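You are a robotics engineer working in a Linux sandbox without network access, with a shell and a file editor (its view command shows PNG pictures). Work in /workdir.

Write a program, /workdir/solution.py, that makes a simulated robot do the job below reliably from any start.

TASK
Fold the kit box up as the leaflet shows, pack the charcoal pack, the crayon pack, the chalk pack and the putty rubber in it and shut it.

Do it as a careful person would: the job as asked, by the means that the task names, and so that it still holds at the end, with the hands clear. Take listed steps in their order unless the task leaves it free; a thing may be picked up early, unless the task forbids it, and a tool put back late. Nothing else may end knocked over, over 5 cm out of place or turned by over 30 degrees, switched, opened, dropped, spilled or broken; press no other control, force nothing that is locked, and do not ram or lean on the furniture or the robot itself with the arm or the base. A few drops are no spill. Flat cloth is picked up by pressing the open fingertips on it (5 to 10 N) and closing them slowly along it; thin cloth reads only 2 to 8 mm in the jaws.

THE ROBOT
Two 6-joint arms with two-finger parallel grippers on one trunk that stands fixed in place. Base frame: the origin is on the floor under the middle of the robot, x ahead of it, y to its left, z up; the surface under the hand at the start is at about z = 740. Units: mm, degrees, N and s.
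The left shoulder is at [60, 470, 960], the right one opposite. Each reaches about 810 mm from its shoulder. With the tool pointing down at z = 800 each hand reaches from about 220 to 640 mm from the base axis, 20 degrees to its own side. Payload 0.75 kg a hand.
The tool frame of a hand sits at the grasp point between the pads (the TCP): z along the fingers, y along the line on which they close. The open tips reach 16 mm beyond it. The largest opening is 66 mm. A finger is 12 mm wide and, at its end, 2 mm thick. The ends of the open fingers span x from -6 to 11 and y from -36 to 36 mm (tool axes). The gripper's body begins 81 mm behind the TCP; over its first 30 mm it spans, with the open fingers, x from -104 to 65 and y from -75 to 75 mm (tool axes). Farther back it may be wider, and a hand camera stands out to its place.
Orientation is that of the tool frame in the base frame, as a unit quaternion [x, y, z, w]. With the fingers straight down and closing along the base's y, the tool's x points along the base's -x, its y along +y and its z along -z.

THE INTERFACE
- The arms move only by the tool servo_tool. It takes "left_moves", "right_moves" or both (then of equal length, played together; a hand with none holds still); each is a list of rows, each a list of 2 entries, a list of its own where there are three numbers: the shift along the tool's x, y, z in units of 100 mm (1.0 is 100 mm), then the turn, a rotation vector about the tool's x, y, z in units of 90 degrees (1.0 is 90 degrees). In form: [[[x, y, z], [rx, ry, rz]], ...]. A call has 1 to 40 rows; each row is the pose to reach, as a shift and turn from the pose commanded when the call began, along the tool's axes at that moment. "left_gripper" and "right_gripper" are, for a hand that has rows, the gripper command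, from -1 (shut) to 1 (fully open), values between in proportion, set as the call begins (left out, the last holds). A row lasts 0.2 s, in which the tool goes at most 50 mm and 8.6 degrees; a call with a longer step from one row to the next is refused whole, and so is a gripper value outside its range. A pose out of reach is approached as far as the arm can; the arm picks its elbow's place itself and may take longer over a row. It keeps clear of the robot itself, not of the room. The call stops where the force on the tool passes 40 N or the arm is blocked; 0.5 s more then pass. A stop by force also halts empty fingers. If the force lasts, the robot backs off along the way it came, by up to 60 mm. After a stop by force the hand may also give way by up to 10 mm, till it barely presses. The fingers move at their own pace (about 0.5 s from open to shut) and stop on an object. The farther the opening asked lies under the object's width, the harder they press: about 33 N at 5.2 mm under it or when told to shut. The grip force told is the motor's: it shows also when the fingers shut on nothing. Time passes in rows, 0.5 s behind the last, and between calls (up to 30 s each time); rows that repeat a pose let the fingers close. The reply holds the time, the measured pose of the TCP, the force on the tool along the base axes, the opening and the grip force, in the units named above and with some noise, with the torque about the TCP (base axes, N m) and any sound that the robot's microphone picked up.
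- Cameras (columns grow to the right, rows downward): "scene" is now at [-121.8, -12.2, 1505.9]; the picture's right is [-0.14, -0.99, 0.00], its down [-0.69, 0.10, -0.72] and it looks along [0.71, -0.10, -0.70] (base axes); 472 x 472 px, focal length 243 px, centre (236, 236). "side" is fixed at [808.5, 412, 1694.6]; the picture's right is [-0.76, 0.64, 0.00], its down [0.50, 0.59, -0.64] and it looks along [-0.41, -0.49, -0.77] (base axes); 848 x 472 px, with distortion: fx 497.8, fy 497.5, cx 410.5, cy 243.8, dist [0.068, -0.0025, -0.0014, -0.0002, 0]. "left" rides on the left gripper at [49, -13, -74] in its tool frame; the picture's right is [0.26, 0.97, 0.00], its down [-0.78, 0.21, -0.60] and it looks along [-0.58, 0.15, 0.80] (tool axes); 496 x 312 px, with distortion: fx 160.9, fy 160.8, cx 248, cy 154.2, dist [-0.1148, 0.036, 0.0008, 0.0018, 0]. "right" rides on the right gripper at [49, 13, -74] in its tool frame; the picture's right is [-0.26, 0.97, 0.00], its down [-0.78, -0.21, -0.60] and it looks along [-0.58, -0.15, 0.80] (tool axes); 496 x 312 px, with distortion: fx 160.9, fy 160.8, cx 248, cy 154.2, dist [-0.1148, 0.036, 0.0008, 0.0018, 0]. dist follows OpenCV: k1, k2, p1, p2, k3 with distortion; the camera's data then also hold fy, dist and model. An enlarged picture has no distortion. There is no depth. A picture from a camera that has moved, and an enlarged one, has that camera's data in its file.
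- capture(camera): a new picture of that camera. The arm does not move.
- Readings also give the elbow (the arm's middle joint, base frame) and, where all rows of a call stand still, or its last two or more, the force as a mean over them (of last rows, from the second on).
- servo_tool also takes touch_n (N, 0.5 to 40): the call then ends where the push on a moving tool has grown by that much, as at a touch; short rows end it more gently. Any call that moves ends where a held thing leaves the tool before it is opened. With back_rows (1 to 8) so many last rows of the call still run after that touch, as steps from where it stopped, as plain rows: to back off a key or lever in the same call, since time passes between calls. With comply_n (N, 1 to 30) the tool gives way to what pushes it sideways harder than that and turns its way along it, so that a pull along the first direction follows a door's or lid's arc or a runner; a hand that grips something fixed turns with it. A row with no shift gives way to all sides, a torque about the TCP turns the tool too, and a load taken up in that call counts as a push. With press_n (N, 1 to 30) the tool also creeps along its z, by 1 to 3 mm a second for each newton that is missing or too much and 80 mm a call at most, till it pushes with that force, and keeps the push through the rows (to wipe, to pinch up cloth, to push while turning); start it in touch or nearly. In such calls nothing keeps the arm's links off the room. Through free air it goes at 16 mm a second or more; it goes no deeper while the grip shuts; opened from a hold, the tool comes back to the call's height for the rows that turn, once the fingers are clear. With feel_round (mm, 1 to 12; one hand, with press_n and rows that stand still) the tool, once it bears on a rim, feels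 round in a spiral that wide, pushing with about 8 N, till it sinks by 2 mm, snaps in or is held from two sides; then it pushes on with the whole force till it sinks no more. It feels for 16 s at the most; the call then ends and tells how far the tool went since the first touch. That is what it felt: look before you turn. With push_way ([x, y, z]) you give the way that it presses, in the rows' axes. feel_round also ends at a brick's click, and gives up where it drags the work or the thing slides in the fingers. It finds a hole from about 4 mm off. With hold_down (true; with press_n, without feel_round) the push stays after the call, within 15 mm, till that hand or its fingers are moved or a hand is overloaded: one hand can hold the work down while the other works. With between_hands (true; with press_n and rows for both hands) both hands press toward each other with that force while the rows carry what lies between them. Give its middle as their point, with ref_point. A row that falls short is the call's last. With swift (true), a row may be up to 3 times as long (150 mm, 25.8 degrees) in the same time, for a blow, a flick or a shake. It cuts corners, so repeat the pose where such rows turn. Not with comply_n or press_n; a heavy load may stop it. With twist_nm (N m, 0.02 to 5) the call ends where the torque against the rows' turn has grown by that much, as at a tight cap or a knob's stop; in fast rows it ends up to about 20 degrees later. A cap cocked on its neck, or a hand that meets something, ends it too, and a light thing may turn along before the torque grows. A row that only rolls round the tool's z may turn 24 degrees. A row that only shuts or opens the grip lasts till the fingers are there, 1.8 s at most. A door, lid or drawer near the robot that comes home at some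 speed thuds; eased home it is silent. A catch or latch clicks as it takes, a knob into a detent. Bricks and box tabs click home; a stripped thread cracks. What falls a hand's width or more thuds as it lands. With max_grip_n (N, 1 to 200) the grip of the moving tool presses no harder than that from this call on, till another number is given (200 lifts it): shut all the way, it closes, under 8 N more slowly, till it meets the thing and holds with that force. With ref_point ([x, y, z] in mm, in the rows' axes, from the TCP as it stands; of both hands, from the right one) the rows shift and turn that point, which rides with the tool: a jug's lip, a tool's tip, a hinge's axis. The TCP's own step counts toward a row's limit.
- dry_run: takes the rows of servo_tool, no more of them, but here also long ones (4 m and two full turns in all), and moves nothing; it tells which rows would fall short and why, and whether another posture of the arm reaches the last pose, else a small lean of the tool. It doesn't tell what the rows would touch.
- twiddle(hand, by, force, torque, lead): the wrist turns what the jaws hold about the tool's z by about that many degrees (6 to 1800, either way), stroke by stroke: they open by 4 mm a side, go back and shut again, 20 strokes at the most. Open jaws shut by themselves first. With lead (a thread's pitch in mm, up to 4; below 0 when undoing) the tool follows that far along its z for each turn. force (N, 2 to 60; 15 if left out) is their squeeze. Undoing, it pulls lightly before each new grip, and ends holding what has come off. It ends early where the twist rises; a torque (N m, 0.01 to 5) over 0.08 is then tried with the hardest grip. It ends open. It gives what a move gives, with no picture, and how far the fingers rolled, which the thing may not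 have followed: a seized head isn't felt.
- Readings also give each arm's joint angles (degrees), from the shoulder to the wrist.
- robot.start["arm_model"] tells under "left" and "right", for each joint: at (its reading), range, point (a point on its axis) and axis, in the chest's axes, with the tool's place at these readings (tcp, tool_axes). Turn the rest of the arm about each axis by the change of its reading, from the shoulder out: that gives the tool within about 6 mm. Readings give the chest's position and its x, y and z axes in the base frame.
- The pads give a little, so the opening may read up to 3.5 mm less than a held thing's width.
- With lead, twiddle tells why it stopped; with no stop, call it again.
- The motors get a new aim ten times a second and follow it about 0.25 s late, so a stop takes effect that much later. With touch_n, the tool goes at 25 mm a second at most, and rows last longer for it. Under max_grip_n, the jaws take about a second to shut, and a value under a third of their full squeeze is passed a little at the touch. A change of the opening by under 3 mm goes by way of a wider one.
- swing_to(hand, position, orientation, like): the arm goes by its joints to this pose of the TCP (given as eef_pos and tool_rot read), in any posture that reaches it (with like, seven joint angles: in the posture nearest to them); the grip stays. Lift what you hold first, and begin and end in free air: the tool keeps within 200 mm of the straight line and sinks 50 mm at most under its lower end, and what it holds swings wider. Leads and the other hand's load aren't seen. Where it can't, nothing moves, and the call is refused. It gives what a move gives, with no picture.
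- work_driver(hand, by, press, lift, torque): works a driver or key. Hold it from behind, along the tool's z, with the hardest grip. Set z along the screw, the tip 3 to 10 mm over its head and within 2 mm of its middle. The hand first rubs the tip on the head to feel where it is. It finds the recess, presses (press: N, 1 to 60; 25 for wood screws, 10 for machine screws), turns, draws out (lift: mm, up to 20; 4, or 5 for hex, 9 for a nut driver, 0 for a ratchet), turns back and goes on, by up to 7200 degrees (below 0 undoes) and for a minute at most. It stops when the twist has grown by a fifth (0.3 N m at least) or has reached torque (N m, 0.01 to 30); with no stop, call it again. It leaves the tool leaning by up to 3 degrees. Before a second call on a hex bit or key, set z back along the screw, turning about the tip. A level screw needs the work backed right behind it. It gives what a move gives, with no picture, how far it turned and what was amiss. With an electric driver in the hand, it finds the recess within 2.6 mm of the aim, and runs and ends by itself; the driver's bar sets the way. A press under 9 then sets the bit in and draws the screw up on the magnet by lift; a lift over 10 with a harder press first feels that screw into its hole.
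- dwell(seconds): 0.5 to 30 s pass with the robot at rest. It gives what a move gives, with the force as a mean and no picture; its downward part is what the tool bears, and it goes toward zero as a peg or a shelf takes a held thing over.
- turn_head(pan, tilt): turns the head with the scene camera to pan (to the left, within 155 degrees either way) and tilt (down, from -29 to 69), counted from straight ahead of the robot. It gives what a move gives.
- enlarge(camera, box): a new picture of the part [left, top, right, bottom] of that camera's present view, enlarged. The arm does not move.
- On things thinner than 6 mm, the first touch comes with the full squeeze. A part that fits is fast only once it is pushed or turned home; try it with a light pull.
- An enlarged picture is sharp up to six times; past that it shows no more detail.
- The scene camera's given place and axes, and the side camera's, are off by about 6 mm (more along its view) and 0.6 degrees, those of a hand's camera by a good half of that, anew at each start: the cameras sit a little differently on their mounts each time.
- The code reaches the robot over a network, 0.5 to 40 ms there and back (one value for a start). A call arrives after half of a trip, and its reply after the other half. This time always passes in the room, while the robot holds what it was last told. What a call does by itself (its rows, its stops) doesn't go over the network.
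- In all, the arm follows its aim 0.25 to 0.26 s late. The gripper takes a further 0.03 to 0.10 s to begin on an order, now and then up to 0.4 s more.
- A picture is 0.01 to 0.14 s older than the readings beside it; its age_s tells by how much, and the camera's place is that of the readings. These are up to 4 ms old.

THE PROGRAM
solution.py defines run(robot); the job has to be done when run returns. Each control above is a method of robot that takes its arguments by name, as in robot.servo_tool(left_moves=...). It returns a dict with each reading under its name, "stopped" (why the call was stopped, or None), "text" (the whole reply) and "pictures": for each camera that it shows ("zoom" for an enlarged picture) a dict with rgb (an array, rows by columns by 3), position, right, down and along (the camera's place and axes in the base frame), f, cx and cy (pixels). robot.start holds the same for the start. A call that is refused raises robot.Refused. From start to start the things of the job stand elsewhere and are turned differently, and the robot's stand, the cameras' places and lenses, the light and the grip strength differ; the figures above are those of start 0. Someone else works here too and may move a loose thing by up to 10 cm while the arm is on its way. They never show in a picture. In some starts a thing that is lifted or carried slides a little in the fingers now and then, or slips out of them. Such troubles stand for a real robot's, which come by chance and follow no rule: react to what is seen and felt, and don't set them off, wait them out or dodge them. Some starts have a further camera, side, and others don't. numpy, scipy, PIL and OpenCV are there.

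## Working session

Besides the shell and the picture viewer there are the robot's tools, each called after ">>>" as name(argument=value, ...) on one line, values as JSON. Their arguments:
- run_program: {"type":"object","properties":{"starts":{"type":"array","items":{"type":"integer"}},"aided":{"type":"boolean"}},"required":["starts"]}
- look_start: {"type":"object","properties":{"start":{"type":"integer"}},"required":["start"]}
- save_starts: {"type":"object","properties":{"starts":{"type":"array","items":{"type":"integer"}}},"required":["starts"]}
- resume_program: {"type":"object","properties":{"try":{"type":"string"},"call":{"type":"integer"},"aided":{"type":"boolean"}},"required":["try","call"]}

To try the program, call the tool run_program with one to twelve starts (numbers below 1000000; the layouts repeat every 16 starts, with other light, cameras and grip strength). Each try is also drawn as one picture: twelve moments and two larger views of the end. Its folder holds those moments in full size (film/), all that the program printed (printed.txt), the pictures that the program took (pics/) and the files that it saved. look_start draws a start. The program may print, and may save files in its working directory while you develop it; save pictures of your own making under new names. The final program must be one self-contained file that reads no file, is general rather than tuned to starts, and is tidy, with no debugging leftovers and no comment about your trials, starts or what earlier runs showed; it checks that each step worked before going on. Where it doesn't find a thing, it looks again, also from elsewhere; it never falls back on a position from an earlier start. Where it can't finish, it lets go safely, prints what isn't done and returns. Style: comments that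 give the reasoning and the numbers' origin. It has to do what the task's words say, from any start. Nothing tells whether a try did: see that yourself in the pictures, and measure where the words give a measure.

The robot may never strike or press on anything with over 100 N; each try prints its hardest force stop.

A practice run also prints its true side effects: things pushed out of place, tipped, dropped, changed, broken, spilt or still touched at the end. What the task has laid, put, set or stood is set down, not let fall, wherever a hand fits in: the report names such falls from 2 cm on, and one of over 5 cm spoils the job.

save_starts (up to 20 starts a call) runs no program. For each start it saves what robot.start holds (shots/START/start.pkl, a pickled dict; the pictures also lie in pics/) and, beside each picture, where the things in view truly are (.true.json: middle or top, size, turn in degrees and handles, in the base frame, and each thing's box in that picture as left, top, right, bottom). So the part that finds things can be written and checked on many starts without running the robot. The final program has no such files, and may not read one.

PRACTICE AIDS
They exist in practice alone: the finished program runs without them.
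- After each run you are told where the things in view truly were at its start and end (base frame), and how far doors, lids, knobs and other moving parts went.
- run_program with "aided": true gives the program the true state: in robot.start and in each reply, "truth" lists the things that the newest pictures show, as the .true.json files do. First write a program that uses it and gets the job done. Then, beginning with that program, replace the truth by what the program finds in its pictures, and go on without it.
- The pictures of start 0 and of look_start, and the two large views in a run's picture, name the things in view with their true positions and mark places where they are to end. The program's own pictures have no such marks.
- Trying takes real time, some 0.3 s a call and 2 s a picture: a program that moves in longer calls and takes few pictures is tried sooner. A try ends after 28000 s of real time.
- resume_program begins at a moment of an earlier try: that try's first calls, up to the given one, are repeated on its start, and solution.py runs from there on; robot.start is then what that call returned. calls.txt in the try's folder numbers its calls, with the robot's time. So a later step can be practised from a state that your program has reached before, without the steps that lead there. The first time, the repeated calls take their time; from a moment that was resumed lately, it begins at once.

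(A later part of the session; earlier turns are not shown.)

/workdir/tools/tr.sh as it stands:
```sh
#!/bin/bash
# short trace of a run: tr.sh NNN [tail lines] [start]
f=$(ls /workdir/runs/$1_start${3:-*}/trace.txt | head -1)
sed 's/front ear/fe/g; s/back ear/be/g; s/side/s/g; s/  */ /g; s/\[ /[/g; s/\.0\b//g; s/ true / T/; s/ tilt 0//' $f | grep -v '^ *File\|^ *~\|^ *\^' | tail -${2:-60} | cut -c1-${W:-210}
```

```bash
cd /workdir; cat src/e_job.py src/d_move.py
```

```text
# ---------------------------------------------------------------------------------------------------- folding
CARD_TOP = 2 * HALF
HOLD, FIRM = 18., 25.                                # N with which one hand holds the card down for the other
SLACK = 54.                                          # opening of a hand that folds with one finger
# A way for one hand to do something: poses to be checked, each with the box as it will be then, and their maker.
Plan = namedtuple('Plan', 'hand stations opening cost make', defaults=[None])


def held_for(angle):
    """A crease that is held for 8 s springs back to 0.63 of the angle, less 5 degrees."""
    return (angle + 5) / .63


def rest_after(held):
    return .63 * held - 5


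def leaning(hand, point, leans, swings=(0,), headings=(0, 90, 180, 270)):
    """Orientations that lean toward the hand's shoulder or swing from there, each with a small cost."""
    for lean, swing, heading in product(leans, swings, headings):
        if lean or not swing:
            away = about_z(swing) @ unit((point - shoulder(hand.side)) * [1, 1, 0])
            yield tool_frame(away * sind(lean) - UP * cosd(lean), np.cross(UP, away)) @ about_z(heading), lean / 15


def shut_tip(point, R, push=(0., 0., 0.)):
    """The pose that brings the lowest corner of the shut fingers' end (11 by 4 mm) down on a point."""
    return tip_at(point + (5.5 * abs(R[2, 0]) + 2 * abs(R[2, 1])) * UP, R, 0, push)


def against(point, normal, R, y=0., force=0., clear=0.):
    """The pose in which the foremost corner of a fingertip (or of both, if y is 0) pushes a point along the normal."""
    lead = 2 * abs(normal @ R[:, 1]) if y == 0 else 2 * max(0, np.sign(y) * normal @ R[:, 1])
    return tip_at(point - (5.5 * abs(normal @ R[:, 0]) + lead + clear) * normal, R, y, force * normal)


def tilted(toward, tilt, flip):
    """Fingers that point down and by this angle toward a level direction, and close along it."""
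    return tool_frame(toward * sind(tilt) - UP * cosd(tilt), flip * (toward * cosd(tilt) + UP * sind(tilt)))


def along_table(rows, stage):
    """The values at a fractional row number."""
    return [np.interp(stage, range(len(rows)), column) for column in zip(*rows)]


class Handler(Watcher):
    """Chooses hands and postures, and has one hand hold the box while the other works on it."""
    failures = 0                         # of the present step; the more, the more another posture is left to chance

    def ranked(self, plans, touched):
        """The plans within reach as (worth, plan, spheres), those with most room to joint limits and things first."""
        found = []
        for plan in plans:
            if all(plan.hand.margin(pose) > 0 for pose, _ in plan.stations):
                joints, margins = zip(*(arm_joints(plan.hand.side, pose.p, pose.R) for pose, _ in plan.stations))
                spheres = [plan.hand.spheres(pose, plan.opening) for pose, _ in plan.stations]
                room = min(self.room(each, box, touched) for each, (_, box) in zip(spheres, plan.stations))
                if room > -4 and np.all(np.abs(np.diff(joints, axis=0)) < 120):      # no joint passes its end between them
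                    chance = self.dice.normal(0, min(self.failures, 3))
                    found.append((min(*margins, 10) + min(room, 15) - plan.cost + chance, plan, spheres))
        if not found:
            raise NoPlan('no hand can get there')
        return sorted(found, key=lambda entry: -entry[0])

    def best(self, plans, touched=()):
        return self.ranked(plans, touched)[0][1]

    def best_pair(self, strokes, touched, holds, pressed):
        """The stroke for one hand and the hold for the other that have most room, also to each other."""
        strokes, holds, best = self.ranked(strokes, touched), self.ranked(holds, pressed), (-np.inf,)
        for (worth, stroke, spheres), (more, hold, fixed) in product(strokes[:60], holds):
            if hold.hand is not stroke.hand and worth + more + 20 > best[0]:
                gap = gap_between([np.concatenate(part) for part in zip(*spheres)], fixed[0])
                if gap > 2 and worth + more + min(gap, 20) > best[0]:
                    best = worth + more + min(gap, 20), stroke, hold
        if len(best) == 1:
            raise NoPlan('the two hands cannot get there together')
        return best[1:]

    def holds(self, panel, spots, boxes):
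        """Ways to press a shut hand on a panel at one of the spots (u, v, cost), while the box passes these states."""
        for hand, (u, v, cost) in product(self.hands, spots):
            point = boxes[0].on(panel, u, v) + HALF * UP
            for R, more in leaning(hand, point, (0, 20, 35, 45), (0, 35, -35)):
                yield Plan(hand, [(shut_tip(point, R), box) for box in boxes], 0, cost + more)

    def make_room(self, plan):
        """Parks the other hand unless it is well clear of a plan for one hand."""
        hand, other = plan.hand, self.other(plan.hand)
        poses = [pose for pose, _ in plan.stations]
        if min(gap_between(hand.spheres(pose), other.spheres()) for pose in poses + [hand.backed(poses[0])]) < 90:
            self.park(other)

    def bring(self, goals):
        """Takes hands to their goals (hand, pose, opening) in the order that is free, or else parks one first."""
        waiting = list(goals)
        for attempt in range(6):
            for goal in waiting:
                try:
                    self.travel(*goal)
                except NoWay:
                    continue
                waiting = [other for other in waiting if other is not goal]
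                break
            else:
                in_the_way = self.other(waiting[attempt % len(waiting)][0])
                self.park(in_the_way)
                waiting = [goal for goal in waiting if goal[0] is not in_the_way] + [goal for goal in goals if goal[0] is in_the_way]
            if not waiting:
                return
        raise NoWay("the hands are in each other's way")

    def arrive(self, *goals):
        """Brings hands over the poses (hand, pose, opening) at which they are to touch the box."""
        self.bring([(hand, hand.backed(pose), opening) for hand, pose, opening in goals])
        self.confirm(goals[0][0])

    def held_move(self, hand, hold, way, opening=None, step=10., hold_n=HOLD, **options):
        """Moves a hand while the other presses on the card and takes up most of the sideways push."""
        if opening is not None:
            hand.opening = opening
            options[hand.name + '_gripper'] = float(np.clip(2 * opening / OPEN - 1, -1, 1))
        return self.move_together([hand, self.other(hand)], [
            [pose, hold._replace(push=-hold_n * UP - .6 * pose.push * [1, 1, 0])] for pose in way], step, **options)

    def take_places(self, stroke, hold, first):
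        """Brings the holding hand down on the card and the other to the first pose of its stroke."""
        spot = hold.stations[0][0]
        self.arrive((hold.hand, spot, 0), (stroke.hand, first, stroke.opening))
        self.move_together([stroke.hand, hold.hand], [[shifted(first, 8 * UP), shifted(spot, 8 * UP)], [first, spot]], 18)
        self.held_move(stroke.hand, spot, [first])
        return spot

    def let_go(self):
        self.move_together(self.hands, [[shifted(hand.aim, 0) for hand in self.hands],
                                        [hand.backed(hand.aim) for hand in self.hands]], 25)

    def plan_drag(self, box, goal):
        """For each hand the poses in which it slides its end of the box to the goal."""
        stages, ways = [box.toward(goal, k) for k in np.linspace(0, 1, 4)], []
        for hand in self.hands:
            along = (200, 300)
            if hand.side * box.way(0, -1)[1] > 0:
                along = (-130, -60) if box.angles['front'] < 8 else (-40, 10)
            plans = [Plan(hand, [(shut_tip(b.at(u, v, CARD_TOP), about_z(b.yaw - stages[1].yaw) @ R), b) for b in stages],
                          0, cost + abs(u) / 25 + (v in (-60, 200)))
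                     for u, v in product((-55, 0, 55), along) for R, cost in leaning(hand, stages[1].at(u, v), (0, 15, 30))
                     if all(np.min(self.packs[name].gaps((box.at(u, v)[None], 18))) > 0 for name in self.stowed)]
            ways.append([pose for pose, _ in self.best(plans, ['base', 'front', 'lid', *self.stowed]).stations])
        return ways

    def drag(self, goal):
        """Slides the box to a place under one shut hand at each end; fingers hold better on card than card on table."""
        ways = self.plan_drag(self.known.box, goal)
        self.arrive(*((hand, way[0], 0) for hand, way in zip(self.hands, ways)))
        rows = list(zip(*ways))
        self.move_together(self.hands, [[shifted(pose, 8 * UP) for pose in rows[0]], rows[0]], step=15)
        pulls = [6 * unit(way[-1].p - way[0].p + 1e-6) * min(1, np.linalg.norm(way[-1].p - way[0].p) / 10) for way in ways]
        self.move_together(self.hands, [[pose._replace(push=-15 * UP) for pose in rows[0]]] + [
            [pose._replace(push=pull - 15 * UP) for pose, pull in zip(row, pulls)] for row in rows], step=14)
        for _ in range(2):               # the soft arms lag behind
            pulls = [pull + (pose.p - hand.now.p) * [1, 1, 0] for pull, pose, hand in zip(pulls, rows[-1], self.hands)]
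            self.move_together(self.hands, [[pose._replace(push=pull - 15 * UP) for pose, pull in zip(rows[-1], pulls)]] * 2)
        self.let_go()
        self.known.place_box(*goal.origin[:2], goal.yaw, 15)
# ---------------------------------------------------------------------------------------------------- moving
OPEN = 66.
# A true pose of the TCP, with the force that the hand is to exert there.
Pose = namedtuple('Pose', 'p R push', defaults=[np.zeros(3)])
# A pack in a hand: spheres round it in the tool frame, its width between the pads, and the pose in which it was taken.
Load = namedtuple('Load', 'spheres width taken')


def tip_at(point, R, y=0., push=(0., 0., 0.)):
    """The pose that brings a fingertip (see fingertip) to a point."""
    return Pose(point - R @ fingertip(y), R, np.array(push, float))


def shifted(pose, by):
    """The pose moved by a vector, exerting no force."""
    return Pose(pose.p + by, pose.R)


def between(a, b, share):
    return Pose(a.p + share * (b.p - a.p), a.R @ turn(share * turn_of(a.R.T @ b.R)), a.push + share * (b.push - a.push))


def in_rows(start, way, shift, rotation):
    """Fills in a way (lists of one pose a hand) so that no row shifts or turns more than this, or adds over 6 N."""
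    rows = [start]
    for station in way:
        pairs = list(zip(rows[-1], station))
        count = int(np.ceil(max(max(1, np.linalg.norm(b.p - a.p) / shift, np.linalg.norm(b.push - a.push) / 6,
                                    np.linalg.norm(turn_of(a.R.T @ b.R)) / rotation) for a, b in pairs)))
        rows += [[between(a, b, (i + 1) / count) for a, b in pairs] for i in range(count)]
    return rows[1:]


class Hand:
    """One arm: what is read of it, where it is meant to be, and the command that brings it there."""

    def __init__(self, name, known):
        self.name, self.side, self.known = name, 1 if name == 'left' else -1, known
        self.opening = OPEN
        self.load = None
        self.play = np.zeros(6)          # which side of its friction band each joint was last driven to, -1 to 1

    def note(self, reply):
        self.read = arm_joints(self.side, np.array(reply[self.name + '_eef_pos'], float),
                               Rotation.from_quat(reply[self.name + '_tool_rot']).as_matrix())[0]
        self.width = reply[self.name + '_width']
        self.force = np.array(reply[self.name + '_ft_force'], float)

    @property
    def zero(self):
        return self.known.state[ARM_AT[self.name]:][:6]

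    @property
    def now(self):
        return Pose(*arm_chain(self.side, true_joints(self.side, self.read, self.zero))[:2])

    def restart(self):
        """Takes the arm's command to be where it stands, as at the start or after a stop."""
        self.aim, self.joints, self.play = self.now, self.read, np.zeros(6)
        self.sent = Pose(*arm_chain(self.side, self.read - joint_load(self.side, self.read)[0])[:2])
        self.adrift = True

    def command(self, pose):
        """The command for a true pose, ahead of it by what gravity, friction and the push take off the soft joints."""
        q = arm_joints(self.side, pose.p, pose.R)[0]
        _, _, axes, at = arm_chain(self.side, q)
        sag, friction = joint_load(self.side, q)
        q = q - self.zero - FLEX * sag
        self.play = np.clip(self.play + (q - self.joints) / .15, -1, 1)
        self.aim, self.joints = pose, q
        torque = np.sum(axes * np.cross(pose.p - at, pose.push), 1) / 1000
        return Pose(*arm_chain(self.side, q - sag + self.play * friction + torque / STIFFNESS)[:2])

    def margin(self, pose):
        return arm_joints(self.side, pose.p, pose.R)[1]

    def in_reach(self, pose):
        """The pose itself if the arm gets there with a little to spare, or else one close by."""
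        wrist = pose.p - WRIST_TO_TCP * pose.R[:, 2] - shoulder(self.side)
        q = arm_joints(self.side, pose.p - max(0, np.linalg.norm(wrist) - 594) * unit(wrist), pose.R)[0]
        return Pose(*arm_chain(self.side, np.clip(q, *JOINT_RANGE.T))[:2])

    def backed(self, pose):
        """The pose from which the hand comes down on the work and to which it withdraws: its tips clear the walls."""
        return self.in_reach(shifted(pose, 70 * UP - 15 * pose.R[:, 2]))

    def spheres(self, pose=None, opening=None):
        pose = pose or self.now
        centres, radii = hand_spheres(self.side, pose.p, pose.R, self.opening if opening is None else opening)
        if self.load is None:
            return centres, radii
        return np.vstack([centres, pose.p + self.load.spheres[0] @ pose.R.T]), np.r_[radii, self.load.spheres[1]]


class Rig:
    """Both arms, and what they must keep clear of."""

    def __init__(self, robot):
        self.robot, self.known = robot, Estimate()
        self.hands = Hand('left', self.known), Hand('right', self.known)
        self.leaflet = None              # a point of its foot, and the way from there into it
        self.table = PLATE[0], -800, 800             # its near, right and left edges
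        self.packs = {}                  # those that lie where they were last seen, by name
        self.stowed = {}                 # place and yaw in box axes of those that are in the box
        self.box_found = False
        self.clicks = 0
        for hand in self.hands:
            hand.note(robot.start)
            hand.restart()

    def call(self, control, **arguments):
        try:
            reply = getattr(self.robot, control)(**arguments)
        except self.robot.Refused as refusal:
            if control == 'servo_tool':
                for hand in self.hands:
                    hand.restart()
            raise Trouble('refused: %s' % refusal)
        self.clicks += sum(line.count('click') for line in reply['text'].split('\n') if line.startswith('heard'))
        if 'left_eef_pos' in reply:
            for hand in self.hands:
                hand.note(reply)
        return reply

    def other(self, hand):
        return self.hands[hand is self.hands[0]]

    def move(self, hand, way, opening=None, step=20., **options):
        """Moves a hand along straight lines through the poses, by step mm a row, and returns the last reply."""
        if opening is not None:
            hand.opening = opening
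            options[hand.name + '_gripper'] = float(np.clip(2 * opening / OPEN - 1, -1, 1))
        return self.move_together([hand], [[pose] for pose in way], step, **options)

    def move_together(self, hands, way, step=20., go_on=3, **options):
        """Like move, but each station of the way holds a pose for each of the hands."""
        poses = in_rows([hand.aim for hand in hands], way, step, 7.5)
        for i, hand in enumerate(hands):
            if min(hand.margin(row[i]) for row in poses) < min(-2, hand.margin(hand.aim) - 1):
                raise Trouble('a pose is out of reach')
        commands = in_rows([hand.sent for hand in hands], [[hand.command(pose) for hand, pose in zip(hands, row)]
                                                           for row in poses], 49, 8.5)     # the limits for a row
        for first in range(0, len(commands), 40):
            part = commands[first:first + 40]
            for i, hand in enumerate(hands):
                p, R, _ = hand.sent
                options[hand.name + '_moves'] = [
                    [((row[i].p - p) @ R / 100).tolist(), (turn_of(R.T @ row[i].R) / 90).tolist()] for row in part]
            reply = self.call('servo_tool', **options)
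            for hand, pose in zip(hands, part[-1]):
                hand.sent = pose
            if reply['stopped'] or 'as far as the arm can' in reply['text']:
                for hand in self.hands:
                    hand.restart()
                # Card that touches both fingers in passing counts as a held thing to the robot.
                if 'left the tool' in str(reply['stopped']) and go_on and hands[0].load is None:
                    done = np.argmin([np.linalg.norm(row[0].p - hands[0].aim.p) for row in poses])
                    return self.move_together(hands, poses[done:], step, go_on - 1, **options)
                raise Trouble(reply['stopped'] or 'a pose was not reached')
        return reply

    def grip(self, hand, opening, force=200):
        return self.move(hand, [hand.aim] * 4, opening, max_grip_n=force)

    def wait(self, seconds):
        return self.call('dwell', seconds=float(seconds))

    def room(self, spheres, box=None, touched=()):
        """Least gap from a hand to the table, the robot's plate, the leaflet and what else it is not to touch."""
        centres, radii = spheres
        fingers = 2 * len(FINGER)
        # The robot checks its commands against the plate, and they lie up to 10 mm beside the hand and 30 below it.
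        gaps = [np.min(centres[fingers:, 2] - radii[fingers:]) - TABLE,
                np.min(np.maximum(centres[:, 0] - PLATE[0] - 10, centres[:, 2] - PLATE[1] - 30) - radii)]
        gaps += [np.min(pack.gaps(spheres)) for name, pack in self.packs.items() if name not in touched]
        # A fingertip that is to slide on the table must not miss its edge.
        gaps += [tip[0] - self.table[0] - 8 for tip in centres[:fingers:len(FINGER)] if tip[2] < TABLE + 12]
        if self.box_found:
            card = (box or self.known.box).gaps(spheres)
            card[[name in touched for name in NAMES], :fingers] = np.inf
            gaps.append(np.min(card))
        return min(*gaps, self.leaflet_gap(spheres))

    def leaflet_gap(self, spheres):
        """The leaflet is 420 mm wide and 300 mm high, and leans back by about a quarter of its height."""
        if self.leaflet is None:
            return np.inf
        foot, into = self.leaflet
        off = spheres[0] - foot
        return np.min(np.max([.25 * off[:, 2] - off @ into, off[:, 2] - 300,
                              np.abs(off @ np.cross(UP, into)) - 220], 0) - spheres[1])

    def clearance(self, hand, pose, opening=None):
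        """Least gap from a hand at this pose to anything, the other arm included."""
        spheres = hand.spheres(pose, opening)
        return min(self.room(spheres), gap_between(spheres, self.other(hand).spheres()))

    def clearances(self, hand, pose, opening):
        """Gaps to the things, to the other arm, and from the fingertips to 14 mm over the table."""
        spheres = hand.spheres(pose, opening)
        return np.array([self.room(spheres), gap_between(spheres, self.other(hand).spheres()), pose.p[2] - TABLE - 30])

    def route(self, hand, goal, height, aside):
        """Poses to the goal, evenly by the joints, at this height over the table at least.

        With aside, the arm takes up its new posture that many degrees off to its own side, away from the other arm.
        """
        raised = [hand.in_reach(shifted(pose, max(0, TABLE + height - pose.p[2]) * UP)) for pose in (hand.aim, goal)]
        joints = [arm_joints(hand.side, pose.p, pose.R)[0] for pose in [hand.aim, *raised, goal]]
        if aside:
            pan = min(joints[1][0], joints[2][0], max(joints[1][0], joints[2][0]) - aside)
            joints[2:2] = [np.r_[pan, q[1:]] for q in joints[1:3]]
        poses = []
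        for a, b in zip(joints, joints[1:]):
            fine = [Pose(*arm_chain(hand.side, a + (b - a) * k)[:2]) for k in np.linspace(0, 1, 9)]
            count = int(np.ceil(8 * max(max(np.linalg.norm(d.p - c.p) / 42, np.linalg.norm(turn_of(c.R.T @ d.R)) / 7.4)
                                        for c, d in zip(fine, fine[1:])) - .05))
            poses += [Pose(*arm_chain(hand.side, a + (b - a) * (i + 1) / count)[:2]) for i in range(count)]
        return poses[:-1] + [goal]

    def travel(self, hand, goal, opening=None, height=0):
        """Goes through free air to a pose, by the lowest way that is clear."""
        wide = max(hand.opening, opening or 0)
        ends = np.array([self.clearances(hand, pose, wide) for pose in (hand.aim, goal)])
        if ends[1, 1] < 0:
            raise NoWay('the other hand is in the way')
        need = np.minimum(ends.min(0), 20) - 3
        for aside, over in product((0, 30), (height, 100, 140, 190, 260, 330)):
            poses = self.route(hand, goal, max(over, height), aside)
            if all(np.all(self.clearances(hand, pose, wide) >= need) for pose in poses):
                break
        else:
            raise NoWay('no clear way for the %s hand' % hand.name)
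        self.move(hand, poses, opening, step=45)
        if hand.adrift and self.clearance(hand, goal) > 40 and goal.p[2] > TABLE + 100:
            self.anchor(hand)

    def anchor(self, hand):
        """Rows are relative to the last command, so an unknown one is replaced here by an absolute one."""
        try:
            self.call('swing_to', hand=hand.name, position=hand.sent.p.tolist(),
                      orientation=Rotation.from_matrix(hand.sent.R).as_quat().tolist(),
                      like=np.insert(hand.read, 2, 0).tolist())
            hand.adrift = False
        except Trouble:
            pass

    def park(self, hand):
        """Beside the table's middle and high up, where the hand hides nothing from the scene camera."""
        q = arm_joints(hand.side, np.array([280., 540. * hand.side, 1030.]), about_y(180))[0]
        goal = Pose(*arm_chain(hand.side, np.r_[q[:5], np.clip(hand.joints[5], -120, 120)])[:2])
        if hand.adrift or np.linalg.norm(hand.aim.p - goal.p) > 20:
            self.travel(hand, goal)

    def park_both(self):
        try:
            self.park(self.hands[0])
        except NoWay:
            pass
        for hand in self.hands[::-1]:
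            self.park(hand)
```

```bash
cd /workdir; W=220 tools/tr.sh 077 72 424; echo; cat runs/077_start424/printed.txt | grep -v '^\[\|^==\|^TEXT\|^drag' | cut -c1-200 | tail
```

```text
[867] l bent: e [0. -0. 1.] F [8. -7. 0.] w 42 g 0 back=12 lid=90 flap=77
[869] l tucked 74: e [-1. 0. -0.] F [-2. 1. 4.] w 42 g 0 back=12 lid=90
[871] l tucked 80: e [0. 0. 1.] F [-2. 2. 4.] w 42 g 0 back=12 lid=90
[874] l opened: e [-0. 0. -1.] F [-9. 7. -2.] w 64.4 g 0 back=12 lid=90
[876] l home: e [2. -1. -4.] F [1. 0. 3.] w 64.4 g 0 back=12 lid=90
[878] l off: e [0. -0. -1.] F [1. -1. -6.] w 64.4 g 0 back=12 lid=90
[889] look [417. 122.] -180 err [-0.7 -4.3] -0.6 | fe+ 84/90 | fe- 84/? | be+ 4/103 | be- 88/102 | inner 90/98 | back 49/10 | lid 23/66 | wing- 101/98 | flap 43/77
== 889 t=1739 real=2036 shut the lid
[893] confirm 2.5 216/381 184/266
[898] r swung: e [0. -0. 1.] F [10. 11. 5.] w 0 g 26 lid=125 flap=77
[902] l taken: e [-0. -1. 1.] F [-0. 2. 3.] w 64.4 g 0 lid=125 flap=77
[906] r stop: e [-1. 2. 2.] F [10. 13. 3.] w 44.7 g 0 back=12 lid=89
[909] l bent: e [1. 1. 1.] F [5. -5. 1.] w 42.1 g 0 back=12 lid=89 flap=77
[911] l tucked 74: e [-0. -0. 2.] F [-1. 1. 4.] w 42.1 g 0 back=12 lid=89
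[913] l tucked 80: e [1. 1. 1.] F [-0. 0. 3.] w 42.1 g 0 back=12 lid=89
[916] l opened: e [2. 0. -1.] F [-7. 7. -3.] w 64.2 g 0 back=12 lid=89
[918] l home: e [2. -1. -3.] F [-1. 1. 4.] w 64.2 g 0 back=12 lid=89
[920] l off: e [-1. 0. 1.] F [0. 1. -6.] w 64.2 g 0 back=12 lid=89
[931] look [418. 169.] -179 err [0.3 -4.5] -0.5 | fe+ 84/90 | fe- 84/90 | be+ 3/103 | be- 88/102 | inner 89/98 | back 53/12 | lid 27/75 | wing- 101/98 | flap 117/77
== 931 t=1809 real=2142 shut the lid
[935] confirm 2.1 201/362 124/223
[940] r swung: e [1. -1. 1.] F [10. 15. 3.] w 0 g 26 lid=125 flap=77
[944] l taken: e [-1. -0. 1.] F [-1. 1. 3.] w 63.5 g 0 lid=125 flap=77
[948] r stop: e [-3. 2. 2.] F [9. 11. 5.] w 44.6 g 0 back=9 lid=92
[951] l bent: e [0. 0. 1.] F [7. -5. 0.] w 42.7 g 0 back=9 lid=92 flap=77
[953] l tucked 74: e [0. -1. 0.] F [-1. 1. 4.] w 42.7 g 0 back=10 lid=92
[955] l tucked 80: e [-1. -0. -0.] F [-0. 2. 3.] w 42.7 g 0 back=10 lid=92
[958] l opened: e [-2. -0. -0.] F [-7. 4. -2.] w 63.6 g 0 back=10 lid=92
[960] l home: e [2. -2. -3.] F [0. -1. 3.] w 63.6 g 0 back=10 lid=91
[962] l off: e [-1. -1. -2.] F [1. -1. -6.] w 63.6 g 0 back=10 lid=91
[973] look [420. 215.] -179 err [9.8 -23.4] 1.6 | fe+ 84/90 | fe- 84/90 | be+ 3/107 | be- 18/102 | inner 89/98 | back 42/15 | lid 51/91 | wing- 101/98 | flap 117/77
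== 973 t=1877 real=2251 shut the lid
[977] confirm 3.8 0/280 17/224
shut the lid: the box has been moved
[977] withdraw
[989] look [411. 234.] -181 err [0.6 -4.1] -0.9 | fe+ 84/90 | fe- 84/90 | be+ 3/103 | be- 20/? | top 78/82 | inner 89/98 | back 12/? | lid 77/75 | wing- 101/? | flap 48/77
== 989 t=1905 real=2285 shut the lid
[993] confirm 1.4 209/256 143/184
[998] r swung: e [1. -1. 0.] F [8. 20. 2.] w 0 g 26 back=22 lid=126 flap=77
[1002] l taken: e [-1. -0. 0.] F [-1. 1. 4.] w 63.5 g 0 lid=126 flap=77
[1006] r stop: e [-2. 1. -0.] F [10. 16. 5.] w 45 g 0 back=9 lid=93 flap=77
[1009] l bent: e [-1. 1. -1.] F [6. -3. 1.] w 42.6 g 0 back=9 lid=93 flap=77
[1011] l tucked 74: e [-0. -1. 1.] F [-2. 1. 3.] w 42.6 g 0 back=9 lid=93
[1013] l tucked 80: e [1. 0. 1.] F [-1. 1. 3.] w 42.6 g 0 back=9 lid=93
[1016] l opened: e [-1. 1. 1.] F [-5. 4. -1.] w 63.4 g 0 back=9 lid=93
[1018] l home: e [2. -2. -3.] F [-1. -0. 3.] w 63.4 g 0 back=9 lid=93
[1020] l off: e [0. -1. 0.] F [-0. -1. -5.] w 63.4 g 0 back=9 lid=93
[1031] look [413. 280.] -181 err [-0.5 -4.9] -0.8 | fe+ 84/90 | fe- 84/90 | be+ 3/103 | top 76/82 | inner 89/98 | back 49/10 | lid 25/74 | wing- 101/98 | flap 87/77
== 1031 t=1974 real=2382 shut the lid
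drag to [404. 25.] -180
[1035] confirm 0.9 140/262 80/211
STOP 1037 stopped in row 6 (left hand): the force on the tool passed its limit at 40 N (the readings are from after the stop); the commanded pose is now the measured one ['take:2230', 'relocate:2202', 'drag:2430', 'drag:
between steps: stopped in row 6 (left hand): the force on the tool passed its limit at 40 N (the readings are from after the stop); the commanded pose is now the measured one
[1037] withdraw
[1052] look [426. 271.] -181 err [0. -5.1] -0.9 | fe+ 84/90 | fe- 84/90 | be+ 3/103 | top 75/82 | inner 89/98 | back 49/? | lid 26/72 | wing- 101/? | flap 87/77
== 1052 t=2009 real=2420 shut the lid
drag to [404. 25.] -180
[1056] confirm 0.6 141/264 91/214
[1070] look [409. 23.] -182 err [-2. -3.6] -0.6 | fe+ 84/90 | fe- 84/90 | be+ 3/103 | be- 20/102 | top 73/82 | inner 89/98 | lid 27/72 | flap 87/77
== 1070 t=2048 real=2463 shut the lid
[1074] confirm 1.1 204/375 135/248
[1079] r swung: e [-0. -1. 1.] F [8. 9. 3.] w 0.2 g 26 lid=125 flap=77
[1083] l taken: e [-0. -1. -0.] F [-1. 1. 4.] w 63.9 g 0 lid=125 flap=77
[1087] r stop: e [0. 2. -2.] F [6. 8. 3.] w 45.2 g 0 back=11 lid=91
[1090] l bent: e [-1. -0. -2.] F [8. -8. 0.] w 42.5 g 0 back=11 lid=91 flap=76
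[1092] l tucked 74: e [-0. 0. -1.] F [-1. 2. 3.] w 42.5 g 0 back=11 lid=91
[1094] l tucked 80: e [-1. -0. -1.] F [-0. 1. 3.] w 42.5 g 0 back=11 lid=91
[1097] l opened: e [-0. -1. -1.] F [-9. 9. -4.] w 63.6 g 0 back=11 lid=91
[1099] l home: e [2. -1. -3.] F [1. -1. 3.] w 63.6 g 0 back=11 lid=91
[1101] l off: e [1. -0. -2.] F [1. 0. -6.] w 63.6 g 0 back=11 lid=91
Not done: shut the lid, and what comes after that.
== 1105 t=2107 real=2543 end
```

```bash
cd /workdir; cat src/g_lid.py
```

```text
# While a fingertip pushes the lid over: angles of back wall and lid, the tip's distance from the lid's crease, and the
# tilt of the tool.  The back wall bends first, as it has the longer lever.
SWING = [(5, 0, 165, 58), (45, 8, 165, 58), (85, 14, 125, 52), (90, 35, 100, 46), (90, 60, 85, 42)]


class Closer(Folder):

    def plan_lift(self, box):
        def maker(name, flip, lean):
            def pose(angle, away=0.):
                """The fingertips reach 24 mm down on either side of a wing, and turn with it."""
                b = box.but({'back': angle})
                (_, out, up), sign, a = b.crease(name), np.sign(PANELS[name][1][0]), b.angles[name]
                R = tool_frame(-out * cosd(a) - up * sind(a), flip * out) @ about_y(lean)
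                return tip_at(b.on(name, sign * 113, 285) - away * R[:, 2], R), b
            return pose

        start = box.angles['back']
        strokes = [Plan(hand, [(make(start, 40)[0], box), make(start), make(30), make(60)], 30, abs(lean) / 15, make)
                   for hand, name, flip, lean in product(self.hands, ('wing+', 'wing-'), (1, -1), (0, 18, -18, 32, -32))
                   for make in [maker(name, flip, lean)]]
        return self.best_pair(strokes, ['wing+', 'wing-'], self.holds('base', self.far_from('back'), [box]), ['base'])

    def lift_lid(self):
        """Raises the back wall and the lid by one of its wings, so far that the fingers can then get under it."""
        box = self.known.box
        stroke, hold = self.plan_lift(box)
        hand, pose, start = stroke.hand, stroke.make, box.angles['back']
        spot = self.take_places(stroke, hold, stroke.stations[0][0])
        self.held_move(hand, spot, [pose(start)[0]])
        self.held_move(hand, spot, [hand.aim] * 5, 0, max_grip_n=15)
        self.trace(hand, 'pinched', ['back', 'lid'], True)
        self.held_move(hand, spot, [pose(angle)[0] for angle in np.r_[start:60:4, [60] * 25]], step=16)
        self.trace(hand, 'lifted', ['back', 'lid', 'wing+', 'wing-'], True)
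        self.held_move(hand, spot, [pose(angle)[0] for angle in np.arange(56, 37, -4)], step=16)
        self.held_move(hand, spot, [hand.aim] * 4 + [pose(38, 45)[0]], 30, step=15, max_grip_n=200)
        self.let_go()
        self.known.set_crease('back', 13, 6)
        self.known.set_crease('lid', 0, 4)

    def plan_swing(self, box):
        forward = box.way(0, -1)

        def maker(u, heading, lean):
            def swing(stage, force=0., clear=0.):
                back, lid, far, tilt = along_table(SWING, stage)
                b = box.but({'back': back, 'lid': lid})
                R, normal = turn(lean * forward) @ tilted(forward, tilt, 1) @ about_z(heading), b.frames['lid'][0][:, 2]
                # While the lid is low, its end lies on the side of the fingers.
                under = (193 - far) * np.tan(np.arcsin(max(0, -normal @ R[:, 2])))
                return against(b.on('lid', u, 154.6 + far, -HALF), normal, R, 0, force, under + clear), b
            return swing

        first = np.interp(box.angles['back'] + box.angles['lid'], [row[0] + row[1] for row in SWING], range(len(SWING)))
        strokes = [Plan(hand, [(shifted(make(first, 0, 4)[0], -45 * forward), box)]
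                        + [make(stage) for stage in range(min(int(first) + 1, 4), len(SWING))], 0, abs(lean) / 10 + abs(u) / 30, make)
                   for hand, u, heading, lean in product(self.hands, (0, 40, -40), (90, -90), (0, 20, -20))
                   for make in [maker(u, heading, lean)]]
        spots = [(u, -158, abs(u) / 40) for u in (0, 40, -40, 70, -70)]
        return first, *self.best_pair(strokes, ['lid', 'flap'], self.holds('top', spots, [b for _, b in strokes[0].stations]),
                                      NAMES[:10])

    def plan_tuck(self, box):
        backward = box.way(0, 1)

        def maker(flip, lean):
            def corner(lid, opening=None, tilt=None, force=0.):
                """One fingertip lies on the lid; the other bends the flap to 105 degrees unless an opening is given."""
                b = box.but({'back': 88, 'lid': lid + 2, 'flap': 105})
                upper, lower = b.on('lid', 0, 312, -HALF), b.on('flap', 0, 377, -HALF)
                if tilt is None:
                    tilt = np.degrees(np.arctan2((upper - lower) @ UP, (upper - lower) @ backward))
                opening = opening or np.linalg.norm(upper - lower)
                R = tilted(backward, tilt, flip) @ about_y(lean)
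                return tip_at(upper + 3 * abs(sind(lean)) * UP, R, flip * opening / 2, -force * UP), b, opening
            return corner

        tucks = [Plan(hand, [make(60, 64)[:2], make(80)[:2], make(90, 64, 8)[:2]], 64, abs(lean) / 6, make)
                 for hand, flip, lean in product(self.hands, (1, -1), (0, 12, -12)) for make in [maker(flip, lean)]]
        stops = [Plan(hand, [(against(box.at(0, 104, 30), -backward, R, 0), tucks[0].stations[0][1])], 45, abs(tilt - 30) / 5)
                 for hand, tilt, heading in product(self.hands, (20, 30, 42), (90, -90))
                 for R in [tilted(-backward, tilt, 1) @ about_z(heading)]]
        return self.best_pair(tucks, NAMES, stops, NAMES)

    def shut_lid(self):
        """Pushes the lid over from behind, tucks the flap in and presses the lid home."""
        box = self.known.box
        (first, stroke, hold), (tuck, stop) = self.plan_swing(box), self.plan_tuck(box)
        rear, swing, front, corner, backward = stroke.hand, stroke.make, tuck.hand, tuck.make, box.way(0, 1)
        spot = self.take_places(stroke, hold, stroke.stations[0][0])
        names = ['back', 'lid', 'flap']
        self.held_move(rear, spot, [swing(first, 0, 4)[0]])
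        self.held_move(rear, spot, [swing(k, 2)[0] for k in np.r_[first:4:.125, [4] * 3]], step=16)
        for name, angle in (('back', 90), ('lid', 60)):
            self.known.set_crease(name, angle)
        self.trace(rear, 'swung', names, True)
        start = corner(60, 64)[0]
        self.move(front, [shifted(spot, 0), shifted(spot, 25 * UP - 50 * backward)])
        self.travel(front, shifted(start, -40 * start.R[:, 2] + 15 * UP), 64)
        self.move(front, [shifted(start, 15 * UP), corner(63, 64)[0]], step=12)
        self.trace(front, 'taken', names, True)
        behind = stop.stations[0][0]
        self.move(rear, [shifted(rear.aim, 20 * UP + 40 * backward)])
        self.travel(rear, shifted(behind, 30 * UP + 30 * backward), stop.opening)
        self.move(rear, [shifted(behind, 12 * backward), behind], step=12)
        self.trace(rear, 'stop', names, True)
        for opening in (55, corner(64)[2]):
            self.move(front, [corner(64, opening)[0]] * 2, opening)
        self.trace(front, 'bent', names, True)
        for a, b in ((64, 74), (74, 80)):
            self.move(front, [corner(lid)[0] for lid in np.linspace(a, b, 5)], step=6)
            self.trace(front, 'tucked %d' % b, names, True)
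        self.move(front, [corner(80, corner(80)[2], 8)[0]])
        self.move(front, [corner(81, 64, 8)[0]] * 2, 64)
        self.trace(front, 'opened', names, True)
        self.move(front, [corner(90, 64, 8, 3)[0]] * 20, step=6)
        self.trace(front, 'home', names, True)
        self.move(front, [corner(90, 64, 8)[0], corner(85, 64, 8)[0]], step=4)
        self.trace(front, 'off', names, True)
        self.move(rear, [shifted(behind, 15 * backward)])
        self.let_go()
        self.known.set_crease('lid', 90, 6)
```

```bash
cd /workdir; W=230 tools/tr.sh 077 300 424 | head -135 | tail -78
```

```text
[267] confirm 0.3 316/373 117/148
[271] l hooked: e [2. 1. -1.] F [-9. 7. -3.] w 0 g 25 fe-=22
[282] look [421. 60.] -172 err [-0.7 -3.8] -0.2 | s- 93/92 | fe- 4/5
== 282 t=578 real=660 fold fe-, hook be+, hook fe+
[286] confirm 0.3 296/335 114/128
[294] l held 146 by -3.1 N: e [0. 1. -1.] F [2. -3. 2.] w 0.1 g 25 fe-=145 s-=87
[305] look [420. 60.] -172 err [-0.7 -4.5] -0.2 | s- 88/86 | fe- 85/85
== 305 t=625 real=715 hook be+, hook fe+
[309] confirm 0.2 260/291 91/122
[313] r hooked: e [-2. -1. 2.] F [8. 7. 2.] w 0.1 g 26 be+=15
[324] look [420. 59.] -172 err [-1.1 -4.6] -0.1 | be+ 3/3
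== 324 t=661 real=755 fold be+, hook fe+
[328] confirm 0.5 301/329 60/83
[336] r held 146 by -1.7 N: e [-0. 0. -0.] F [-1. -0. -4.] w 0 g 26 be+=146 s+=87
[347] look [420. 59.] -172 err [-1.8 -4.1] -0.1 | s+ 88/87 | be+ 84/86
== 347 t=705 real=808 hook fe+
[351] confirm 0.4 288/318 73/85
[355] l hooked: e [-2. 1. 1.] F [4. -5. 2.] w 0.1 g 25 fe+=21
[366] look [421. 59.] -172 err [-0.3 -3.9] -0.2 | s+ 91/91 | fe+ 3/3
== 366 t=748 real=851 fold fe+
[370] confirm 0.2 293/326 69/79
[378] l held 146 by -1.2 N: e [-0. 2. -1.] F [4. -3. 2.] w 0 g 25 fe+=147 s+=88
[389] look [420. 59.] -172 err [-0.9 -4. ] -0.1 | s+ 89/88 | fe+ 89/87
== 389 t=799 real=906 square the ss
[393] confirm 0.2 274/294 38/48
[396] r squared: e [5. -2. 2.] F [12. 14. 2.] w 0 g 26 s+=92 s-=92 tilt 1
[397] l squared: e [-4. -2. 2.] F [-15. 11. -4.] w 0.4 g 24 s+=92 s-=92 tilt 1
[408] look [419. 60.] -172 err [-0.8 -4.9] -0.4 | s+ 92/91 | s- 94/92
== 408 t=839 real=946 crack inner
[411] confirm 0.2 253/276 85/95
[418] l tilted: e [-3. -2. -1.] F [4. -13. 21.] w 54.4 g 14 inner=19
[430] look [422. 53.] -173 err [-1.5 -4.2] -0.8 | inner 5/4
== 430 t=876 real=992 raise the front
[434] confirm 0.4 301/325 87/93
STOP 437 stopped in row 4 (left hand): the force on the tool passed its limit at 40 N (the readings are from after the stop); the commanded pose is now the measured one ['take:2433', 'take:2219', 'raise_front:1587', 'held_move:128
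raise the front: stopped in row 4 (left hand): the force on the tool passed its limit at 40 N (the readings are from after the stop); the commanded pose is now the measured one
[437] withdraw
[456] look [421. 52.] -173 err [-2. -4.7] -0.8
== 456 t=915 real=1035 raise the front
[460] confirm 0.4 241/292 72/86
[464] l lift 2: e [0. -0. 0.] F [-2. -4. -7.] w 54.2 g 0 front=24.4 top=8.4 inner=13.1 fe+=87 fe-=86 s+=91 s-=91
[466] l lift 4: e [-1. 3. 2.] F [5. -6. 2.] w 54 g 0 front=81.9 top=6.7 inner=11.6 fe+=89 fe-=89 s+=90 s-=90
[477] look [422. 53.] -173 err [-0.9 -4.1] -0.9 | s- 93/90 | front 39/43 | top 8/1 | inner 7/7
== 477 t=963 real=1093 roll the front
[481] confirm 0.3 286/331 91/97
[486] l upright: e [-1. -3. -2.] F [6. -8. 3.] w 33.6 g 0 front=90.5 top=4.4 inner=7.8 fe+=90 fe-=90 s+=90 s-=90
[488] l top by 0: e [-2. -2. 3.] F [10. -14. 19.] w 25.3 g 0 front=90.9 top=84.6 inner=14.4 fe+=101 fe-=100 s+=90 s-=90
[490] l top by 2: e [-2. -2. 3.] F [4. -8. 19.] w 25.9 g 1 front=90.9 top=87.1 inner=14.4 fe+=100 fe-=100 s+=90 s-=90
[492] l slid: e [-0. -2. -0.] F [7. -4. 6.] w 46.2 g 1 front=90.5 top=98.3 inner=20.1
[494] l rolled: e [0. 1. 1.] F [5. -3. 7.] w 40.9 g 2 front=90.4 top=98.1 inner=59.2
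[496] l low: e [1. 0. -1.] F [7. -4. 9.] w 40.5 g 2 front=89.7 top=97.1 inner=61.4
[498] l pinched: e [-0. 1. 0.] F [-11. 16. -4.] w 9.4 g 34 front=90.5 top=68.9 inner=111.1
[501] l one finger: e [0. -4. 1.] F [-3. 11. 19.] w 25.6 g 4 front=89.8 top=75.8 inner=104.5
TEXT 502 ['heard: click, click']
[503] l stroked: e [3. -4. 1.] F [5. 5. 21.] w 25.2 g 2 front=89.7 top=80.8 inner=99.6
[515] look [422. 56.] -173 err [-1.6 -3.7] -0.8 | fe+ 89/90 | fe- 85/90 | front 89/90 | top 71/81 | inner 102/98
== 515 t=1035 real=1182 press the front
[518] confirm 2.1 259/278 187/192
[522] l pressed: e [-2. -0. -1.] F [1. -1. 22.] w 30 g 0 front=89.5 top=89.8 inner=89.4
[532] look [421. 57.] -173 err [-1.5 -4. ] -0.6 | fe- 85/90 | top 87/90 | inner 90/89
== 532 t=1069 real=1215 crack wing-, crack flap, crack wing+
[535] confirm 0.7 299/306 110/133
[542] r tilted: e [2. 3. -3.] F [-14. -3. 19.] w 42.2 g 13 wing-=29
[554] look [411. 56.] -175 err [-0.9 -4.2] -0.7 | wing- 11/?
== 554 t=1109 real=1260 fold wing-, crack flap, crack wing+
[558] confirm 0.2 196/229 107/147
[566] r held 162 by 5.6 N: e [1. 1. -2.] F [-2. 2. 4.] w 53.8 g 1 wing-=164
[577] look [416. 53.] -176 err [-1.3 -4.2] -0.4 | wing- 99/98
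== 577 t=1158 real=1315 crack flap, crack wing+
[580] confirm 0.2 202/239 169/197
[587] r tilted: e [0. 0. -5.] F [3. 8. 14.] w 31.4 g 0 flap=6
[599] look [417. 65.] -176 err [-1.1 -4.5] -0.2 | flap 5/6
== 599 t=1198 real=1362 fold flap, crack wing+
[603] confirm 0.2 198/237 103/131
[611] r held 129 by 4.3 N: e [-0. -1. -3.] F [3. 3. 4.] w 54.3 g 1 flap=132
[622] look [415. 65.] -176 err [-1.1 -4.7] -0.7 | flap 79/78
== 622 t=1245 real=1425 crack wing+
[626] confirm 0.3 315/328 221/249
```

```bash
cd /workdir; W=230 tools/tr.sh 077 400 432 | awk '/pack the/{f=1} f' | head -120
```

```text
== 909 t=1784 real=2044 pack the charcoal pack
drag to [404. 25.] -180
[913] confirm 1 289/342 160/179
[927] look [411. 29.] -180 err [6.6 0.8] 0.2
== 927 t=1822 real=2090 pack the charcoal pack
[929] measure char [371. 444.] err [1. 3.5] 2 z 749
[932] l gripped charcoal pack: e [2. -2. -0.] F [-3. 1. 5.] w 34.5 g 18
[937] l laid: e [3. -0. -1.] F [8. -9. 6.] w 34.5 g 18
[941] measure char [412. 75.] err [7. 2.8] 1 z 752
== 941 t=1844 real=2117 pack the crayon pack
[943] measure cray [554. 428.] err [1.3 4.1] 0 z 748
[946] l gripped crayon pack: e [1. -1. -2.] F [-1. 0. 6.] w 50.6 g 18
[951] l laid: e [3. -0. -2.] F [-1. 1. 6.] w 50.6 g 18
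[955] measure cray [383. 20.] err [7.6 1.7] 0 z 751
== 955 t=1866 real=2144 pack the chalk pack
[958] measure chal [357. -508.] err [7.1 -1.7] -0 z 750
[961] r gripped chalk pack: e [1. 1. -3.] F [-3. -0. 6.] w 43 g 20
[966] r laid: e [1. 2. -2.] F [-2. -3. 3.] w 43 g 19
[970] measure chal [374. -41.] err [6.8 0.7] 1 z 753
== 970 t=1893 real=2173 pack the putty rubber
[972] measure putt [413. -618.] err [8.1 -1.9] -1 z 749
[974] measure putt [413. -616.] err [8.3 0.5] -0 z 749
[977] r gripped putty rubber: e [0. -2. -0.] F [-1. 1. 2.] w 39.2 g 19
[982] r laid: e [2. 0. -2.] F [6. 7. 4.] w 39.2 g 19
[986] measure putt [449. -40.] err [7.3 1.1] -0 z 752
== 986 t=1922 real=2204 count the packs
[994] look [410. 30.] -180 err [6.8 0.3] 0 | be+ 90/87
== 994 t=1937 real=2221 lift the lid
[998] confirm 0.1 290/369 148/197
[1003] r pinched: e [0. 0. -1.] F [-0. 0. 3.] w 2 g 18 back=0 lid=-0
[1006] r lifted: e [-1. -0. -1.] F [6. 8. -2.] w 2 g 17 back=55 lid=8 wing+=103
[1018] look [410. 30.] -180 err [6.2 0.8] 0.2 | s- 93/90 | back 12/13 | lid -3/-3
== 1018 t=1983 real=2280 shut the lid
[1022] confirm 0.3 292/363 125/140
[1028] r swung: e [-1. 0. 0.] F [6. 7. 4.] w 0 g 26 back=90 lid=59 flap=80
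[1032] l taken: e [3. 0. 1.] F [-1. 1. 4.] w 64.3 g 0 back=90 lid=62 flap=84
[1036] r stop: e [1. 2. -0.] F [7. 6. 3.] w 44.5 g 0 back=90 lid=62 flap=85
[1039] l bent: e [2. 1. 1.] F [8. -9. 1.] w 45.1 g 2 back=89 lid=64 flap=108
[1041] l tucked 74: e [-0. 0. -1.] F [-1. -1. 4.] w 42.6 g 2 back=89 lid=75 flap=112
[1043] l tucked 80: e [-0. 0. -0.] F [-1. -0. 5.] w 42.8 g 0 back=90 lid=80 flap=111
[1046] l opened: e [1. 1. -0.] F [-8. 10. -3.] w 64.1 g 0 back=90 lid=81 flap=96
[1048] l home: e [-1. 5. 13.] F [5. -6. 20.] w 63.9 g 0 back=90 lid=84 flap=94
[1050] l off: e [0. 2. 2.] F [-0. 1. -5.] w 64.3 g 1 back=90 lid=84 flap=95
[1061] look [412. 29.] -180 err [6.3 -0.2] 0.1 | s- 93/? | back 49/48 | lid 50/59
== 1061 t=2059 real=2389 shut the lid
[1065] confirm 0.9 158/277 79/157
STOP 1069 stopped in row 15 (right hand): the force on the tool passed its limit at 40 N (the readings are from after the stop); the commanded pose is now the measured one ['take:2433', 'take:2219', 'shut_lid:1793', 'held_move:128
shut the lid: stopped in row 15 (right hand): the force on the tool passed its limit at 40 N (the readings are from after the stop); the commanded pose is now the measured one
[1069] withdraw
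[1086] look [425. 36.] -175 err [6.4 2.1] -0.2 | back 52/52 | lid 52/52 | flap 86/81
== 1086 t=2098 real=2441 shut the lid
[1090] confirm 0.2 226/268 126/177
STOP 1094 stopped in row 12 (right hand): the force on the tool passed its limit at 40 N (the readings are from after the stop); the commanded pose is now the measured one ['take:2433', 'take:2219', 'shut_lid:1793', 'held_move:128
shut the lid: stopped in row 12 (right hand): the force on the tool passed its limit at 40 N (the readings are from after the stop); the commanded pose is now the measured one
[1094] withdraw
Not done: shut the lid, and what comes after that.
== 1104 t=2127 real=2472 end
```

```bash
cd /workdir; W=230 tools/tr.sh 077 300 424 | awk '/== 622/{f=1} f' | head -62
```

```text
== 622 t=1245 real=1425 crack wing+
[626] confirm 0.3 315/328 221/249
[633] r tilted: e [-3. 1. -5.] F [7. 3. 12.] w 32.7 g 0 wing+=9
[644] look [424. 70.] -174 err [-0.6 -4.5] -0.2 | wing+ 8/?
== 644 t=1283 real=1469 fold wing+
drag to [414. 60.] -180
[648] confirm 0.1 235/274 165/194
[662] look [416. 61.] -179 err [-1.1 -4.4] -0.9
== 662 t=1322 real=1519 fold wing+
[666] confirm 0.2 183/218 93/119
[674] r held 162 by 3.5 N: e [3. -0. -4.] F [10. 3. 6.] w 54.5 g 2 wing+=158
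[685] look [416. 63.] -177 err [-0.5 -4.6] -0.4 | wing+ 94/94
== 685 t=1373 real=1574 pack the charcoal pack
drag to [404. 25.] -180
[689] confirm 0.1 284/317 168/184
[703] look [407. 28.] -180 err [-1.3 -3.5] -0.1
== 703 t=1410 real=1623 pack the charcoal pack
[705] measure char [406. 444.] err [-0.5 -3. ] -1 z 749
[708] l gripped charcoal pack: e [1. -2. -0.] F [-3. 0. 7.] w 34.5 g 18
[713] l laid: e [1. -1. -1.] F [3. -3. 4.] w 34.5 g 18
[717] measure char [407. 78.] err [-0.3 -2.7] -1 z 752
== 717 t=1432 real=1651 pack the crayon pack
[719] measure cray [554. 421.] err [1. -4.] -0 z 748
[722] l gripped crayon pack: e [0. -2. -1.] F [-0. -0. 5.] w 50.4 g 19
[727] l laid: e [2. -2. -4.] F [2. -3. 4.] w 50.4 g 19
[731] measure cray [376. 22.] err [-0.3 -3.5] -1 z 751
== 731 t=1454 real=1679 pack the chalk pack
[734] measure chal [417. -517.] err [-8.1 -4.4] -1 z 750
[737] r gripped chalk pack: e [2. 1. 0.] F [-4. 1. 7.] w 43 g 17
[742] r laid: e [1. 2. -1.] F [-2. -2. 6.] w 43 g 18
[746] measure chal [372. -43.] err [-2.4 -3. ] -1 z 753
== 746 t=1481 real=1710 pack the putty rubber
[748] measure putt [273. -446.] err [-7.3 0.9] -1 z 749
[751] r gripped putty rubber: e [1. 2. -2.] F [-0. 1. 3.] w 38.9 g 19
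[756] r laid: e [0. 0. -2.] F [-2. -3. 3.] w 38.9 g 19
[760] measure putt [449. -43.] err [-1.4 -4.5] 1 z 752
== 760 t=1503 real=1734 count the packs
[768] look [407. 30.] -180 err [-1.3 -4.5] -0.2 | be- 86/74
== 768 t=1517 real=1751 lift the lid
[772] confirm 0.1 274/369 142/196
[777] r pinched: e [-2. -2. 1.] F [4. 4. 7.] w 2.2 g 17 back=0 lid=-0
[779] r lifted: e [1. -0. -7.] F [3. 7. -8.] w 2.2 g 16 back=25 lid=42 wing+=89 tilt 4
[791] look [406. 26.] -180 err [-0.8 -4. ] -1 | s- 92/89 | be- 86/81 | top 88/81 | inner 90/98 | back 3/2 | lid 12/12
== 791 t=1564 real=1810 shut the lid
[795] confirm 0.3 288/359 129/139
[801] r swung: e [-1. -0. -1.] F [8. 8. 2.] w 0.1 g 26 lid=126 flap=77
[805] l taken: e [0. -1. 1.] F [-1. 1. 4.] w 64.2 g 0 lid=126 flap=77
[809] r stop: e [-0. 2. 1.] F [7. 7. 3.] w 45.2 g 0 back=11 lid=90
[812] l bent: e [1. -1. 0.] F [8. -8. -0.] w 42 g 0 back=12 lid=90 flap=77
[814] l tucked 74: e [1. 1. 0.] F [-1. 1. 4.] w 42 g 0 back=12 lid=90
[816] l tucked 80: e [1. 0. -1.] F [-1. 2. 3.] w 42 g 0 back=12 lid=90
[819] l opened: e [0. 0. -2.] F [-9. 9. -4.] w 64.2 g 0 back=12 lid=90
[821] l home: e [2. -2. -4.] F [-1. 2. 3.] w 64.2 g 0 back=12 lid=90
[823] l off: e [1. -0. -1.] F [1. -0. -6.] w 64.2 g 0 back=12 lid=90
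[834] LOOK FAILED [412. 76.] -177 err [-1. -2.] 2 | s- 92/? | be+ 87/102 | be- 86/100 | top 88/81 | inner 90/? | back 45/12 | lid 33/74
[847] look [413. 74.] -180 err [-0.4 -3.7] -0.8 | s- 90/89 | fe+ 84/90 | fe- 85/90 | be+ 87/102 | be- 87/100 | top 85/81 | inner 90/98 | wing- 101/? | flap 43/77
== 847 t=1666 real=1948 shut the lid
[851] confirm 2.3 317/401 159/204
[856] r swung: e [-1. -2. 1.] F [7. 7. 3.] w 0.1 g 25 lid=125 flap=77
[860] l taken: e [-0. -2. -0.] F [-1. 1. 3.] w 64.3 g 0 lid=125 flap=77
[864] r stop: e [0. 2. 1.] F [7. 8. 4.] w 45.5 g 0 back=11 lid=90
[867] l bent: e [0. -0. 1.] F [8. -7. 0.] w 42 g 0 back=12 lid=90 flap=77
```

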